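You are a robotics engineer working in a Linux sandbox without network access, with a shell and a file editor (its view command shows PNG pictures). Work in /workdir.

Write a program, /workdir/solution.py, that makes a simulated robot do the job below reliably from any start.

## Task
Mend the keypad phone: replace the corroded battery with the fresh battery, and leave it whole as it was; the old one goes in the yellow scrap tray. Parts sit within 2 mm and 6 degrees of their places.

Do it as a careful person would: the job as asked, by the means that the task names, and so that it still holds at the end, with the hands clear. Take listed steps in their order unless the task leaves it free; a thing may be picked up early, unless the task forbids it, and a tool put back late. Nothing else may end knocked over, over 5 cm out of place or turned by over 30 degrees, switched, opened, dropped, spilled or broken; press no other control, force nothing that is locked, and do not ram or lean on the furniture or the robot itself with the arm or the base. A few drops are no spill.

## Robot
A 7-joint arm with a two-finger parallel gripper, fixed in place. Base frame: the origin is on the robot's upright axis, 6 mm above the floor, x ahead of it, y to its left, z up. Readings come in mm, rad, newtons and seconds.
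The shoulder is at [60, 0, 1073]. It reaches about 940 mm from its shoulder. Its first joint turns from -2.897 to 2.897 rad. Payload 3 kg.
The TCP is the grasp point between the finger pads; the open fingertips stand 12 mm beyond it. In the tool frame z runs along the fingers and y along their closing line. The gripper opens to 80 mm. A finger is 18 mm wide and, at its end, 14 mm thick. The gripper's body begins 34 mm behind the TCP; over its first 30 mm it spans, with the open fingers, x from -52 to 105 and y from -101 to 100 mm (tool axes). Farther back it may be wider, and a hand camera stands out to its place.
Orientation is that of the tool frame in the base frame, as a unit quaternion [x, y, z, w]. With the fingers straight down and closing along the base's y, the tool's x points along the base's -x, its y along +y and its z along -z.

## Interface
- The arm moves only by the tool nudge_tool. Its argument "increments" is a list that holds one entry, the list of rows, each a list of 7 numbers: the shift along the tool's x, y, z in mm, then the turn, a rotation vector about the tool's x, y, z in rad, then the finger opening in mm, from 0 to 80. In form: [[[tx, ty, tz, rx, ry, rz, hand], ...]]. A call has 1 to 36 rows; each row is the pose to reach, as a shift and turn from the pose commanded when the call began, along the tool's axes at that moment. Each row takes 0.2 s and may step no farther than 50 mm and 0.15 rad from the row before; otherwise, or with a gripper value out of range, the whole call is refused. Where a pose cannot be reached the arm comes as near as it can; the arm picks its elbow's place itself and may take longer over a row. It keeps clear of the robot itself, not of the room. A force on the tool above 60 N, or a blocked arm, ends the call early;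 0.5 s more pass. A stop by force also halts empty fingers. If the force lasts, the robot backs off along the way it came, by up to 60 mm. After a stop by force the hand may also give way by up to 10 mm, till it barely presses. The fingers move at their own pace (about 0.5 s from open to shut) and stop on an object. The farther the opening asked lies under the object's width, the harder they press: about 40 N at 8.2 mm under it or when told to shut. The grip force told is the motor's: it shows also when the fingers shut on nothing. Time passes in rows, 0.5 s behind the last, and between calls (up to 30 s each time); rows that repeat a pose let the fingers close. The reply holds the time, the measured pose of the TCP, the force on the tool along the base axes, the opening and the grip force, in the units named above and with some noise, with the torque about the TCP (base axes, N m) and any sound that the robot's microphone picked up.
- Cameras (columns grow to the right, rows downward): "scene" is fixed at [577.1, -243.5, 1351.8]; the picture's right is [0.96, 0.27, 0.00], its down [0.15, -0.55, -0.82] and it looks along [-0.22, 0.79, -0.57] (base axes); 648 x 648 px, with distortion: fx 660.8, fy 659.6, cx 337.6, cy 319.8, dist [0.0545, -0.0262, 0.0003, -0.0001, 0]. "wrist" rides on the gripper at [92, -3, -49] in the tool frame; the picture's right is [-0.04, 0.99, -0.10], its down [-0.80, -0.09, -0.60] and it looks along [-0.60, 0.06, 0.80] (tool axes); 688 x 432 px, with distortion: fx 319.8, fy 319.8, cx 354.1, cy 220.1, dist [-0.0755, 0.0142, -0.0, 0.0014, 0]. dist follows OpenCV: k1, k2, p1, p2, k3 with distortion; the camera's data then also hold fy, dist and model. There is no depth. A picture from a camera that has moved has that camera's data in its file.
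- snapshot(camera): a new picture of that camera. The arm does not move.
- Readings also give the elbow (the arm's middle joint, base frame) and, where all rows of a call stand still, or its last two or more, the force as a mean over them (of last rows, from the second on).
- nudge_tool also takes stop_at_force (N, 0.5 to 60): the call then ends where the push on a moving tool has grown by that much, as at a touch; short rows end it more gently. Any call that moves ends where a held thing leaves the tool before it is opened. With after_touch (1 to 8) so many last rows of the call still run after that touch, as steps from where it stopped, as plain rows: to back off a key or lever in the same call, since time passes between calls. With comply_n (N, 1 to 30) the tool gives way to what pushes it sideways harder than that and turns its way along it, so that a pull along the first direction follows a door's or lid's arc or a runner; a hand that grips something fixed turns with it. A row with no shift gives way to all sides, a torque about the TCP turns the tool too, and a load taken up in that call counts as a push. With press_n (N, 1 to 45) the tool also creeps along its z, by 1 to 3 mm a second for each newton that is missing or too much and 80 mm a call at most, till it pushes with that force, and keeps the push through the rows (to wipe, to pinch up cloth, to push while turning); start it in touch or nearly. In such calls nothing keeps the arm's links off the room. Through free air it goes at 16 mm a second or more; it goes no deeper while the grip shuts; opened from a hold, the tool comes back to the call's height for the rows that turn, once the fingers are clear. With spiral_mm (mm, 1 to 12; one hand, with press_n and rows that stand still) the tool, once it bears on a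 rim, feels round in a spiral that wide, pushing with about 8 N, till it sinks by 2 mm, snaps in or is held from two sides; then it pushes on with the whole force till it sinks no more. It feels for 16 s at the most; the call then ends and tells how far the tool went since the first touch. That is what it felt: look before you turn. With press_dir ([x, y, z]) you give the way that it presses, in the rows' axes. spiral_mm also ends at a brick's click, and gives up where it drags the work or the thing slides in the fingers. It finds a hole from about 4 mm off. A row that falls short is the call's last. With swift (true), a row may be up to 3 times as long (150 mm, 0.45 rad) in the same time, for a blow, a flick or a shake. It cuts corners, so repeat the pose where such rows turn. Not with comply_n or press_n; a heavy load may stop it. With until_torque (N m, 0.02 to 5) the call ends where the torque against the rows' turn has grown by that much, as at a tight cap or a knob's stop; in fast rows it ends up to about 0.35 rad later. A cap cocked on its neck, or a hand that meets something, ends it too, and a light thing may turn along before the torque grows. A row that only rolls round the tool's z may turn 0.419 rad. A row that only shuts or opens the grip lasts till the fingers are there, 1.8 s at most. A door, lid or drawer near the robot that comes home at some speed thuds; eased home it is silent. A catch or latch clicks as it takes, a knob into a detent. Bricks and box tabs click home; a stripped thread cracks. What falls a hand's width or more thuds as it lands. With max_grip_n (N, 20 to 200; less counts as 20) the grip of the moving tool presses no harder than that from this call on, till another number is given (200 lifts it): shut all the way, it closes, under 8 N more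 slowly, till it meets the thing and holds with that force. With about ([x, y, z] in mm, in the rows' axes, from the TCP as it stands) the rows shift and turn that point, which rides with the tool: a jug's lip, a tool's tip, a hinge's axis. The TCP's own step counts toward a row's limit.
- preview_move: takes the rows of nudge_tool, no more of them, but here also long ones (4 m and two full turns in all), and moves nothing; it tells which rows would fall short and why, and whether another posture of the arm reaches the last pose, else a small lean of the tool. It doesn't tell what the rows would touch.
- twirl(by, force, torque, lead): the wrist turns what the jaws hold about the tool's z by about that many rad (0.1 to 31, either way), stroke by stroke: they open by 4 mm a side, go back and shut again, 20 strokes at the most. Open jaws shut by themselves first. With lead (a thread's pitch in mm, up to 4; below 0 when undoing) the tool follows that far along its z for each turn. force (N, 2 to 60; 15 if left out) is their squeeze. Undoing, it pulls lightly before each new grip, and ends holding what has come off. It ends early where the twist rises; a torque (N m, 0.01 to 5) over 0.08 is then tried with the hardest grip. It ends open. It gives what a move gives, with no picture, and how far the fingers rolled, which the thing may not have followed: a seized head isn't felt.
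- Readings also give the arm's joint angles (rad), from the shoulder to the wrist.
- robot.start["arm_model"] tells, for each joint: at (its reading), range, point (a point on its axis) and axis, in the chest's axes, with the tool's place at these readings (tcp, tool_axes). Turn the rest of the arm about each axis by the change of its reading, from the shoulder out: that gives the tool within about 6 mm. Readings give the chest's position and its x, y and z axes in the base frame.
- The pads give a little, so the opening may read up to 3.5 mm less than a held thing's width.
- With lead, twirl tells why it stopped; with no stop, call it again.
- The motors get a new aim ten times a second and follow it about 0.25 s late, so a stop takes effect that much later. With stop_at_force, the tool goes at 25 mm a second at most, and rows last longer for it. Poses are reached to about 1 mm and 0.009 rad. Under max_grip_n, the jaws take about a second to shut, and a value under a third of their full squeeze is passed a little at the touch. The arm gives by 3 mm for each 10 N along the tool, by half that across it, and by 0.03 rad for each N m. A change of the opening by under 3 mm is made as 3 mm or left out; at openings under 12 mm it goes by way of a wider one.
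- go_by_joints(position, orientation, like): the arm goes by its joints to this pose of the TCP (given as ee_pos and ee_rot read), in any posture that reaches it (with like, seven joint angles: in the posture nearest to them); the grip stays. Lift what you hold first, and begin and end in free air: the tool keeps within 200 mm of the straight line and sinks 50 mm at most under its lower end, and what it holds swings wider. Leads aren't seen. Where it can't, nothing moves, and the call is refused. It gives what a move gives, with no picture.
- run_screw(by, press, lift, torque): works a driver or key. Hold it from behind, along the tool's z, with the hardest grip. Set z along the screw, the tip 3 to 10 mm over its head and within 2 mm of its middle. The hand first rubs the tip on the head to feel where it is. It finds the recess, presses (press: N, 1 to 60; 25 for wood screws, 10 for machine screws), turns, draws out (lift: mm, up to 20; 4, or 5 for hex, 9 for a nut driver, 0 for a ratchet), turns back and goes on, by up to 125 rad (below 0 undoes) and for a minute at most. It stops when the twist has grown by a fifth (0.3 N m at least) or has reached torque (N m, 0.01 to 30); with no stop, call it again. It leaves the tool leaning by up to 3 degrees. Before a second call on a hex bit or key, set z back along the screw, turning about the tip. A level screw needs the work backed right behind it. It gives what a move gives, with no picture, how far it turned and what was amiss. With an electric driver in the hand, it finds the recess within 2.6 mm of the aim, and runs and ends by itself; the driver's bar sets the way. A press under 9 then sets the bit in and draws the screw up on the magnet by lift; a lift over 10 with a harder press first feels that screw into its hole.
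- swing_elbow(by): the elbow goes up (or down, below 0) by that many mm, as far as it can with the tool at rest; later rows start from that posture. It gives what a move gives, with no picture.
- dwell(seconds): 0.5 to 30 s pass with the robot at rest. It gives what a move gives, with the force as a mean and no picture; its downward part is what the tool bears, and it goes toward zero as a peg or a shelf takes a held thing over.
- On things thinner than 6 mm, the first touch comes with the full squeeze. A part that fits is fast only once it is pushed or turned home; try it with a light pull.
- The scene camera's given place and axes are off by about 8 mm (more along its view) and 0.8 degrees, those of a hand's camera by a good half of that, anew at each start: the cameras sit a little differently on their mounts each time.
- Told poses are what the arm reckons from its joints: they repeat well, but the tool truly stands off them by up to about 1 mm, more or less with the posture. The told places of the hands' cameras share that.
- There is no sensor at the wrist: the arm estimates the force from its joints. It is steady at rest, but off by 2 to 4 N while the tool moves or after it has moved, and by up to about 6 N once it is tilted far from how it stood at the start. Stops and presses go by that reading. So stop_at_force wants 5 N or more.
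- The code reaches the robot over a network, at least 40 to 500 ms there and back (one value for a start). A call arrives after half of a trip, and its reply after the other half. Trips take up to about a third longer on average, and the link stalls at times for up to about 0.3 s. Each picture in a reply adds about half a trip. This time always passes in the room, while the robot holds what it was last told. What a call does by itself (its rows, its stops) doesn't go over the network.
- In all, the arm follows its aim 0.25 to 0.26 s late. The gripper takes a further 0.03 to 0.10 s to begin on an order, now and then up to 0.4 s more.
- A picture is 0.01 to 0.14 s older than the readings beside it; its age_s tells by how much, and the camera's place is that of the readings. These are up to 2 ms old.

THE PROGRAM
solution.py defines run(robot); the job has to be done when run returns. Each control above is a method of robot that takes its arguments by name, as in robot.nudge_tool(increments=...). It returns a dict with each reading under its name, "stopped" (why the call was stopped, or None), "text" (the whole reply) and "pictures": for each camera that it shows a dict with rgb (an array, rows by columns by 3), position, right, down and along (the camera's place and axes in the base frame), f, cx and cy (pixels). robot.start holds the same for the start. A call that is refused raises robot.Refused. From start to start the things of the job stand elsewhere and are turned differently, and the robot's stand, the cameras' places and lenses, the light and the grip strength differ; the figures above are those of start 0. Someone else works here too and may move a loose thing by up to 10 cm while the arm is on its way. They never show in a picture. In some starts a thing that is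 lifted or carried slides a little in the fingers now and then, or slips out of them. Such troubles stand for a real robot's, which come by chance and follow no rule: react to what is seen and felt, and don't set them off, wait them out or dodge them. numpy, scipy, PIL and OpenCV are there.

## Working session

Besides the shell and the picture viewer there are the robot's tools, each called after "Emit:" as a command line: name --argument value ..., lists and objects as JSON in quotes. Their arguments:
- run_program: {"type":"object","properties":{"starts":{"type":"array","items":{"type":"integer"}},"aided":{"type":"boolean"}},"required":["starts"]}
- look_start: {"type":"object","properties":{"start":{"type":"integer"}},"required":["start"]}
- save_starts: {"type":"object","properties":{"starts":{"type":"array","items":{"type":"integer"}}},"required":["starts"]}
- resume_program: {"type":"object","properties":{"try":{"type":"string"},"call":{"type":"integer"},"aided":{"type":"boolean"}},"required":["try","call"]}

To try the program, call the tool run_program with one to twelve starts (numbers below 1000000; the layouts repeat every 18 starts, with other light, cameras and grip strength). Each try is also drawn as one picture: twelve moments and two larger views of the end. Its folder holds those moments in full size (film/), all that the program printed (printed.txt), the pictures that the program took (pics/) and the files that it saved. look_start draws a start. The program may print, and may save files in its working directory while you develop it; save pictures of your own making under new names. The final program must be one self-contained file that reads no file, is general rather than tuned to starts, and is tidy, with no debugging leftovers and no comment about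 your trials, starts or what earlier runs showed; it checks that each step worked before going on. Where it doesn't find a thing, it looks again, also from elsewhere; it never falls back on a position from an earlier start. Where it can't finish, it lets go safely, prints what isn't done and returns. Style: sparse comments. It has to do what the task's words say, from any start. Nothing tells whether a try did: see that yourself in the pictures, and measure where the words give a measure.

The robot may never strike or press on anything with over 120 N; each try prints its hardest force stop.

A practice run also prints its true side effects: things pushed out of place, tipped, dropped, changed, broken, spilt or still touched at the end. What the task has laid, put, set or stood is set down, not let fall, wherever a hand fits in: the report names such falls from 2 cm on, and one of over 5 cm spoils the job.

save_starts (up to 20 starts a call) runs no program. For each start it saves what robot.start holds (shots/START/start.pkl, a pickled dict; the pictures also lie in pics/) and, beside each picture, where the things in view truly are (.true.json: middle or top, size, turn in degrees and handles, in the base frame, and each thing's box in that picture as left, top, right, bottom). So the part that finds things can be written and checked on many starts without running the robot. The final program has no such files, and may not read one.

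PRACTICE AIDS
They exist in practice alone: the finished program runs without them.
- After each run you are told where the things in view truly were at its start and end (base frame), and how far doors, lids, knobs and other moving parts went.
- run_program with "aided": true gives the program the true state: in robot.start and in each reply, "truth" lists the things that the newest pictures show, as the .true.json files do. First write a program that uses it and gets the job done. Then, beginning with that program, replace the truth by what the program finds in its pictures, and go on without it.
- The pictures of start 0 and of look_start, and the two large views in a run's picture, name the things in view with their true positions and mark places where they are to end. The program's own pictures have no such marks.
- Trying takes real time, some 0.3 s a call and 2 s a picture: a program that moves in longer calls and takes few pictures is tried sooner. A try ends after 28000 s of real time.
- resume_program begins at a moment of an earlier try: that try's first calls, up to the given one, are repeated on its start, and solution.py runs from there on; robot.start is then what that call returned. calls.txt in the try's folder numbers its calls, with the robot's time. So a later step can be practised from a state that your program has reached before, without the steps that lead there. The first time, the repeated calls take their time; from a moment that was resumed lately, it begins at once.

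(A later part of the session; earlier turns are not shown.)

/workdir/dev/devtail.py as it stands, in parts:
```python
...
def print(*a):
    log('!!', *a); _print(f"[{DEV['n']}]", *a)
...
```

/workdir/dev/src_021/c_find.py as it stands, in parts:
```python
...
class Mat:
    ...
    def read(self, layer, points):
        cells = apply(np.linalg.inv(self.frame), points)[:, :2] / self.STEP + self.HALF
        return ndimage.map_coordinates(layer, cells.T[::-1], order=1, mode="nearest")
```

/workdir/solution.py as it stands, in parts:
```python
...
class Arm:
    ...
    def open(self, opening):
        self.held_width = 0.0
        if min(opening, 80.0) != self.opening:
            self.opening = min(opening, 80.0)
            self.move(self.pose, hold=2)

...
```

Emit:
run_program --starts '[102,103,104,105,106,107,108,109,110,111,112,113]'

```text
start 102: the program ran to its end; ended at 278 s after 205 calls; force stops 0; side effects: none; picture: runs/066_start102/film.png
truly, at the start (base frame, mm): fresh battery middle [533.0, 409.0, 757.0], turned 120.0 degrees; red keypad phone middle [410.0, 541.0, 763.0], turned -46.0 degrees; battery cover middle [401.0, 551.0, 767.0], turned -46.0 degrees; scrap top [238.0, 647.0, 744.0], turned -47.0 degrees; yellow scrap tray middle [238.0, 647.0, 752.0], turned -47.0 degrees
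truly, at the end (base frame, mm): red keypad phone middle [410.0, 541.0, 763.0], turned -46.0 degrees; battery cover middle [401.0, 551.0, 767.0], turned -46.0 degrees; corroded battery middle [237.0, 648.0, 746.0], turned -50.0 degrees; scrap top [238.0, 647.0, 744.0], turned -47.0 degrees; battery rest middle [531.0, 412.0, 747.0], turned -43.0 degrees; yellow scrap tray middle [238.0, 647.0, 752.0], turned -47.0 degrees; leaflet middle [620.0, 598.0, 873.0], turned -53.0 degrees
The phone is mended.

start 103: the program ran to its end; ended at 237 s after 190 calls; force stops 0; side effects: none; picture: runs/066_start103/film.png
truly, at the start (base frame, mm): fresh battery middle [192.0, 612.0, 758.0], turned 136.0 degrees; red keypad phone middle [380.0, 616.0, 765.0], turned -44.0 degrees; battery cover middle [370.0, 626.0, 769.0], turned -44.0 degrees; scrap top [513.0, 451.0, 744.0], turned -39.0 degrees; battery rest middle [188.0, 610.0, 748.0], turned -34.0 degrees
truly, at the end (base frame, mm): red keypad phone middle [380.0, 616.0, 765.0], turned -44.0 degrees; battery cover middle [370.0, 626.0, 769.0], turned -43.0 degrees; corroded battery middle [512.0, 453.0, 747.0], turned -40.0 degrees; scrap top [513.0, 451.0, 744.0], turned -39.0 degrees; battery rest middle [188.0, 610.0, 748.0], turned -34.0 degrees; yellow scrap tray middle [513.0, 451.0, 753.0], turned -39.0 degrees; leaflet middle [642.0, 789.0, 873.0], turned -38.0 degrees
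The phone is mended.

start 104: the program ran to its end; ended at 251 s after 184 calls; force stops 0; side effects: none; picture: runs/066_start104/film.png
truly, at the start (base frame, mm): fresh battery middle [296.0, 745.0, 765.0], turned -73.0 degrees; red keypad phone middle [418.0, 579.0, 774.0], turned -52.0 degrees; battery cover middle [409.0, 591.0, 777.0], turned -52.0 degrees; scrap top [525.0, 422.0, 752.0], turned -65.0 degrees
truly, at the end (base frame, mm): red keypad phone middle [418.0, 579.0, 774.0], turned -52.0 degrees; battery cover middle [409.0, 591.0, 777.0], turned -51.0 degrees; corroded battery middle [525.0, 424.0, 755.0], turned -40.0 degrees; scrap top [525.0, 422.0, 752.0], turned -65.0 degrees; yellow scrap tray middle [525.0, 422.0, 761.0], turned -65.0 degrees; battery rest middle [298.0, 741.0, 756.0], turned -73.0 degrees; leaflet middle [625.0, 665.0, 881.0], turned -51.0 degrees; eye cup middle [596.0, 220.0, 758.0], turned -78.0 degrees
The phone is mended.

start 105: the program ran to its end; ended at 230 s after 175 calls; force stops 0; side effects: none; picture: runs/066_start105/film.png
truly, at the start (base frame, mm): fresh battery middle [259.0, 680.0, 757.0], turned 152.0 degrees; red keypad phone middle [406.0, 608.0, 765.0], turned -48.0 degrees; battery cover middle [396.0, 619.0, 768.0], turned -48.0 degrees; scrap top [533.0, 435.0, 744.0], turned -31.0 degrees; battery rest middle [260.0, 682.0, 747.0], turned -55.0 degrees; yellow scrap tray middle [533.0, 435.0, 752.0], turned -31.0 degrees
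truly, at the end (base frame, mm): red keypad phone middle [406.0, 608.0, 765.0], turned -48.0 degrees; battery cover middle [396.0, 619.0, 768.0], turned -49.0 degrees; corroded battery middle [527.0, 443.0, 746.0], turned -59.0 degrees; scrap top [533.0, 435.0, 744.0], turned -31.0 degrees; battery rest middle [260.0, 682.0, 747.0], turned -55.0 degrees; yellow scrap tray middle [533.0, 435.0, 752.0], turned -31.0 degrees; leaflet middle [533.0, 806.0, 873.0], turned -30.0 degrees
Trouble: the part slipped out of the fingers.
The phone is mended.

start 106: the program ran to its end; ended at 312 s after 225 calls; force stops 0; side effects: none; picture: runs/066_start106/film.png
truly, at the start (base frame, mm): fresh battery middle [144.0, 732.0, 763.0], turned 148.0 degrees; red keypad phone middle [291.0, 761.0, 769.0], turned -41.0 degrees; battery cover middle [280.0, 770.0, 773.0], turned -41.0 degrees; scrap top [432.0, 633.0, 749.0], turned -36.0 degrees; battery rest middle [144.0, 728.0, 752.0], turned -47.0 degrees
truly, at the end (base frame, mm): red keypad phone middle [291.0, 761.0, 769.0], turned -41.0 degrees; battery cover middle [280.0, 770.0, 773.0], turned -41.0 degrees; corroded battery middle [430.0, 633.0, 751.0], turned -40.0 degrees; scrap top [432.0, 634.0, 749.0], turned -36.0 degrees; battery rest middle [144.0, 728.0, 752.0], turned -47.0 degrees; yellow scrap tray middle [432.0, 634.0, 757.0], turned -36.0 degrees; leaflet middle [417.0, 988.0, 877.0], turned -52.0 degrees
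The phone is mended.

start 107: the program ran to its end; ended at 333 s after 211 calls; force stops 0; side effects: none; picture: runs/066_start107/film.png
truly, at the start (base frame, mm): fresh battery middle [254.0, 745.0, 757.0], turned 133.0 degrees; red keypad phone middle [381.0, 610.0, 763.0], turned -40.0 degrees; battery cover middle [370.0, 619.0, 766.0], turned -40.0 degrees; scrap top [504.0, 475.0, 743.0], turned -45.0 degrees; yellow scrap tray middle [504.0, 475.0, 752.0], turned -45.0 degrees; eye cup middle [590.0, 239.0, 748.0], turned 17.0 degrees; eye cup middle [649.0, 186.0, 748.0], turned -38.0 degrees
truly, at the end (base frame, mm): red keypad phone middle [381.0, 610.0, 763.0], turned -40.0 degrees; battery cover middle [370.0, 619.0, 766.0], turned -40.0 degrees; corroded battery middle [504.0, 475.0, 746.0], turned -50.0 degrees; scrap top [504.0, 475.0, 743.0], turned -45.0 degrees; battery rest middle [250.0, 746.0, 747.0], turned -53.0 degrees; yellow scrap tray middle [504.0, 475.0, 752.0], turned -45.0 degrees; leaflet middle [566.0, 745.0, 872.0], turned -25.0 degrees
The phone is mended.

start 108: the program ran to its end; ended at 295 s after 191 calls; force stops 0; side effects: none; picture: runs/066_start108/film.png
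truly, at the start (base frame, mm): fresh battery middle [299.0, 505.0, 753.0], turned -53.0 degrees; red keypad phone middle [436.0, 491.0, 758.0], turned -52.0 degrees; battery cover middle [427.0, 502.0, 762.0], turned -52.0 degrees; scrap top [570.0, 325.0, 738.0], turned -47.0 degrees; battery rest middle [300.0, 500.0, 742.0], turned -54.0 degrees
truly, at the end (base frame, mm): red keypad phone middle [436.0, 491.0, 758.0], turned -52.0 degrees; battery cover middle [427.0, 502.0, 762.0], turned -51.0 degrees; corroded battery middle [569.0, 327.0, 741.0], turned -50.0 degrees; scrap top [570.0, 325.0, 738.0], turned -47.0 degrees; battery rest middle [300.0, 500.0, 742.0], turned -54.0 degrees; leaflet middle [662.0, 529.0, 867.0], turned -48.0 degrees; yellow scrap tray middle [570.0, 325.0, 747.0], turned -47.0 degrees; eye cup middle [557.0, 110.0, 744.0], turned -101.0 degrees
The phone is mended.

start 109: the program ran to its end; ended at 281 s after 210 calls; force stops 0; side effects: none; picture: runs/066_start109/film.png
truly, at the start (base frame, mm): fresh battery middle [201.0, 851.0, 754.0], turned -42.0 degrees; red keypad phone middle [277.0, 631.0, 762.0], turned -39.0 degrees; battery cover middle [265.0, 641.0, 766.0], turned -39.0 degrees; scrap top [443.0, 489.0, 741.0], turned -37.0 degrees; eye cup middle [541.0, 245.0, 745.0], turned -10.0 degrees; eye cup middle [499.0, 317.0, 745.0], turned -52.0 degrees; stop collar middle [619.0, 135.0, 744.0], turned -7.0 degrees; optical head middle [688.0, 387.0, 808.0], turned -28.0 degrees; yellow scrap tray middle [443.0, 489.0, 749.0], turned -37.0 degrees
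truly, at the end (base frame, mm): red keypad phone middle [277.0, 631.0, 762.0], turned -39.0 degrees; battery cover middle [265.0, 641.0, 766.0], turned -39.0 degrees; corroded battery middle [441.0, 489.0, 743.0], turned -40.0 degrees; scrap top [443.0, 489.0, 741.0], turned -37.0 degrees; yellow scrap tray middle [443.0, 489.0, 749.0], turned -37.0 degrees; battery rest middle [199.0, 849.0, 744.0], turned -29.0 degrees; leaflet middle [488.0, 848.0, 869.0], turned -35.0 degrees; eye cup middle [499.0, 317.0, 745.0], turned -52.0 degrees
The phone is mended.

start 110: the program ran to its end; ended at 298 s after 180 calls; force stops 0; side effects: none; picture: runs/066_start110/film.png
truly, at the start (base frame, mm): fresh battery middle [839.0, -311.0, 754.0], turned 157.0 degrees; red keypad phone middle [696.0, -407.0, 760.0], turned -141.0 degrees; battery cover middle [707.0, -398.0, 764.0], turned -141.0 degrees; scrap top [527.0, -501.0, 740.0], turned -152.0 degrees
truly, at the end (base frame, mm): red keypad phone middle [696.0, -407.0, 760.0], turned -141.0 degrees; battery cover middle [707.0, -398.0, 764.0], turned -141.0 degrees; corroded battery middle [529.0, -500.0, 742.0], turned -150.0 degrees; scrap top [527.0, -501.0, 740.0], turned -152.0 degrees; battery rest middle [836.0, -309.0, 744.0], turned -170.0 degrees; yellow scrap tray middle [527.0, -501.0, 748.0], turned -152.0 degrees; leaflet middle [746.0, -653.0, 869.0], turned -140.0 degrees
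The phone is mended.

start 111: the program ran to its end; ended at 354 s after 220 calls; force stops 0; side effects: none; picture: runs/066_start111/film.png
truly, at the start (base frame, mm): fresh battery middle [53.0, 694.0, 763.0], turned 100.0 degrees; red keypad phone middle [216.0, 635.0, 770.0], turned -44.0 degrees; battery cover middle [207.0, 644.0, 773.0], turned -44.0 degrees; scrap top [347.0, 461.0, 750.0], turned -57.0 degrees; optical head middle [600.0, 321.0, 816.0], turned -29.0 degrees; eye cup middle [513.0, 216.0, 755.0], turned -33.0 degrees; eye cup middle [445.0, 195.0, 755.0], turned -39.0 degrees; stop collar middle [584.0, 132.0, 754.0], turned -94.0 degrees; yellow scrap tray middle [347.0, 461.0, 759.0], turned -57.0 degrees; focus arm middle [760.0, 254.0, 780.0], turned -85.0 degrees
truly, at the end (base frame, mm): red keypad phone middle [216.0, 635.0, 770.0], turned -44.0 degrees; battery cover middle [207.0, 644.0, 773.0], turned -44.0 degrees; corroded battery middle [345.0, 463.0, 753.0], turned -30.0 degrees; scrap top [347.0, 461.0, 750.0], turned -57.0 degrees; leaflet middle [296.0, 795.0, 879.0], turned -39.0 degrees; battery rest middle [50.0, 699.0, 753.0], turned -83.0 degrees; yellow scrap tray middle [347.0, 461.0, 759.0], turned -57.0 degrees
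The phone is mended.

start 112: the program ran to its end; ended at 249 s after 189 calls; force stops 0; side effects: none; picture: runs/066_start112/film.png
truly, at the start (base frame, mm): fresh battery middle [182.0, 770.0, 751.0], turned -47.0 degrees; red keypad phone middle [330.0, 639.0, 758.0], turned -43.0 degrees; battery cover middle [320.0, 649.0, 761.0], turned -43.0 degrees; scrap top [446.0, 493.0, 737.0], turned -38.0 degrees; eye cup middle [554.0, 282.0, 742.0], turned -40.0 degrees; optical head middle [653.0, 334.0, 806.0], turned -24.0 degrees; eye cup middle [636.0, 174.0, 742.0], turned -62.0 degrees; yellow scrap tray middle [446.0, 493.0, 745.0], turned -38.0 degrees; stop collar middle [710.0, 134.0, 740.0], turned -29.0 degrees
truly, at the end (base frame, mm): red keypad phone middle [330.0, 639.0, 758.0], turned -43.0 degrees; battery cover middle [320.0, 649.0, 761.0], turned -43.0 degrees; corroded battery middle [444.0, 494.0, 740.0], turned -40.0 degrees; scrap top [446.0, 493.0, 737.0], turned -38.0 degrees; yellow scrap tray middle [446.0, 493.0, 745.0], turned -38.0 degrees; battery rest middle [184.0, 765.0, 741.0], turned -40.0 degrees; leaflet middle [478.0, 844.0, 866.0], turned -27.0 degrees
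The phone is mended.

start 113: the program ran to its end; ended at 240 s after 183 calls; force stops 0; side effects: none; picture: runs/066_start113/film.png
truly, at the start (base frame, mm): fresh battery middle [393.0, 574.0, 760.0], turned -22.0 degrees; red keypad phone middle [275.0, 702.0, 767.0], turned -41.0 degrees; battery cover middle [264.0, 711.0, 770.0], turned -41.0 degrees; scrap top [55.0, 772.0, 747.0], turned -67.0 degrees; battery rest middle [397.0, 577.0, 750.0], turned -26.0 degrees; yellow scrap tray middle [55.0, 772.0, 755.0], turned -67.0 degrees
truly, at the end (base frame, mm): red keypad phone middle [275.0, 702.0, 767.0], turned -41.0 degrees; battery cover middle [264.0, 711.0, 770.0], turned -41.0 degrees; corroded battery middle [53.0, 774.0, 749.0], turned -40.0 degrees; scrap top [55.0, 772.0, 747.0], turned -67.0 degrees; battery rest middle [397.0, 577.0, 750.0], turned -26.0 degrees; yellow scrap tray middle [55.0, 772.0, 755.0], turned -67.0 degrees; leaflet middle [503.0, 821.0, 875.0], turned -54.0 degrees
The phone is mended.
```

```bash
cd /workdir/dev; python3 verify.py 066; cmp ../solution.py ../runs/066_start113/solution.py && echo same; grep -c -E '#DEV|open\(.*[rw]b?.\)|truth|pickle' ../solution.py
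```

```text
same
1
```

View /workdir/pics/m.png

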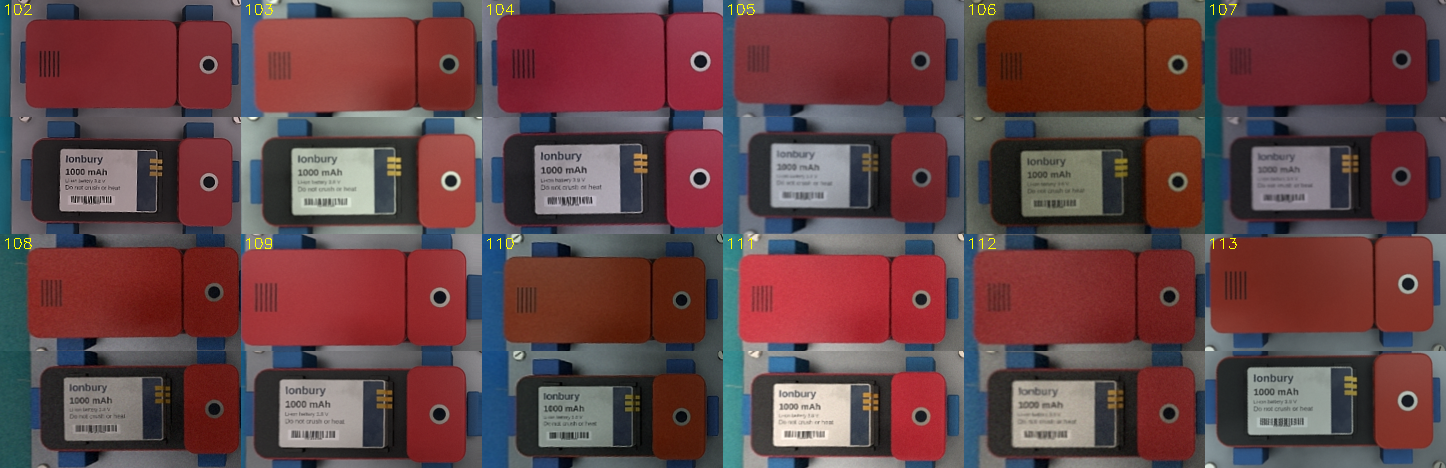

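```bash
cd /workdir && md5sum solution.py && wc -l solution.py && grep -n -E '#DEV|truth|pickle' solution.py; grep -n -E '(^|[^._a-zA-Z])open\(' solution.py; python3 -c "import ast;ast.parse(open('solution.py').read());print('parses')"
```

```text
5ca64901457aa30c9b9ec422a94eecd1  solution.py
1651 solution.py
721:    def open(self, opening):
parses
```

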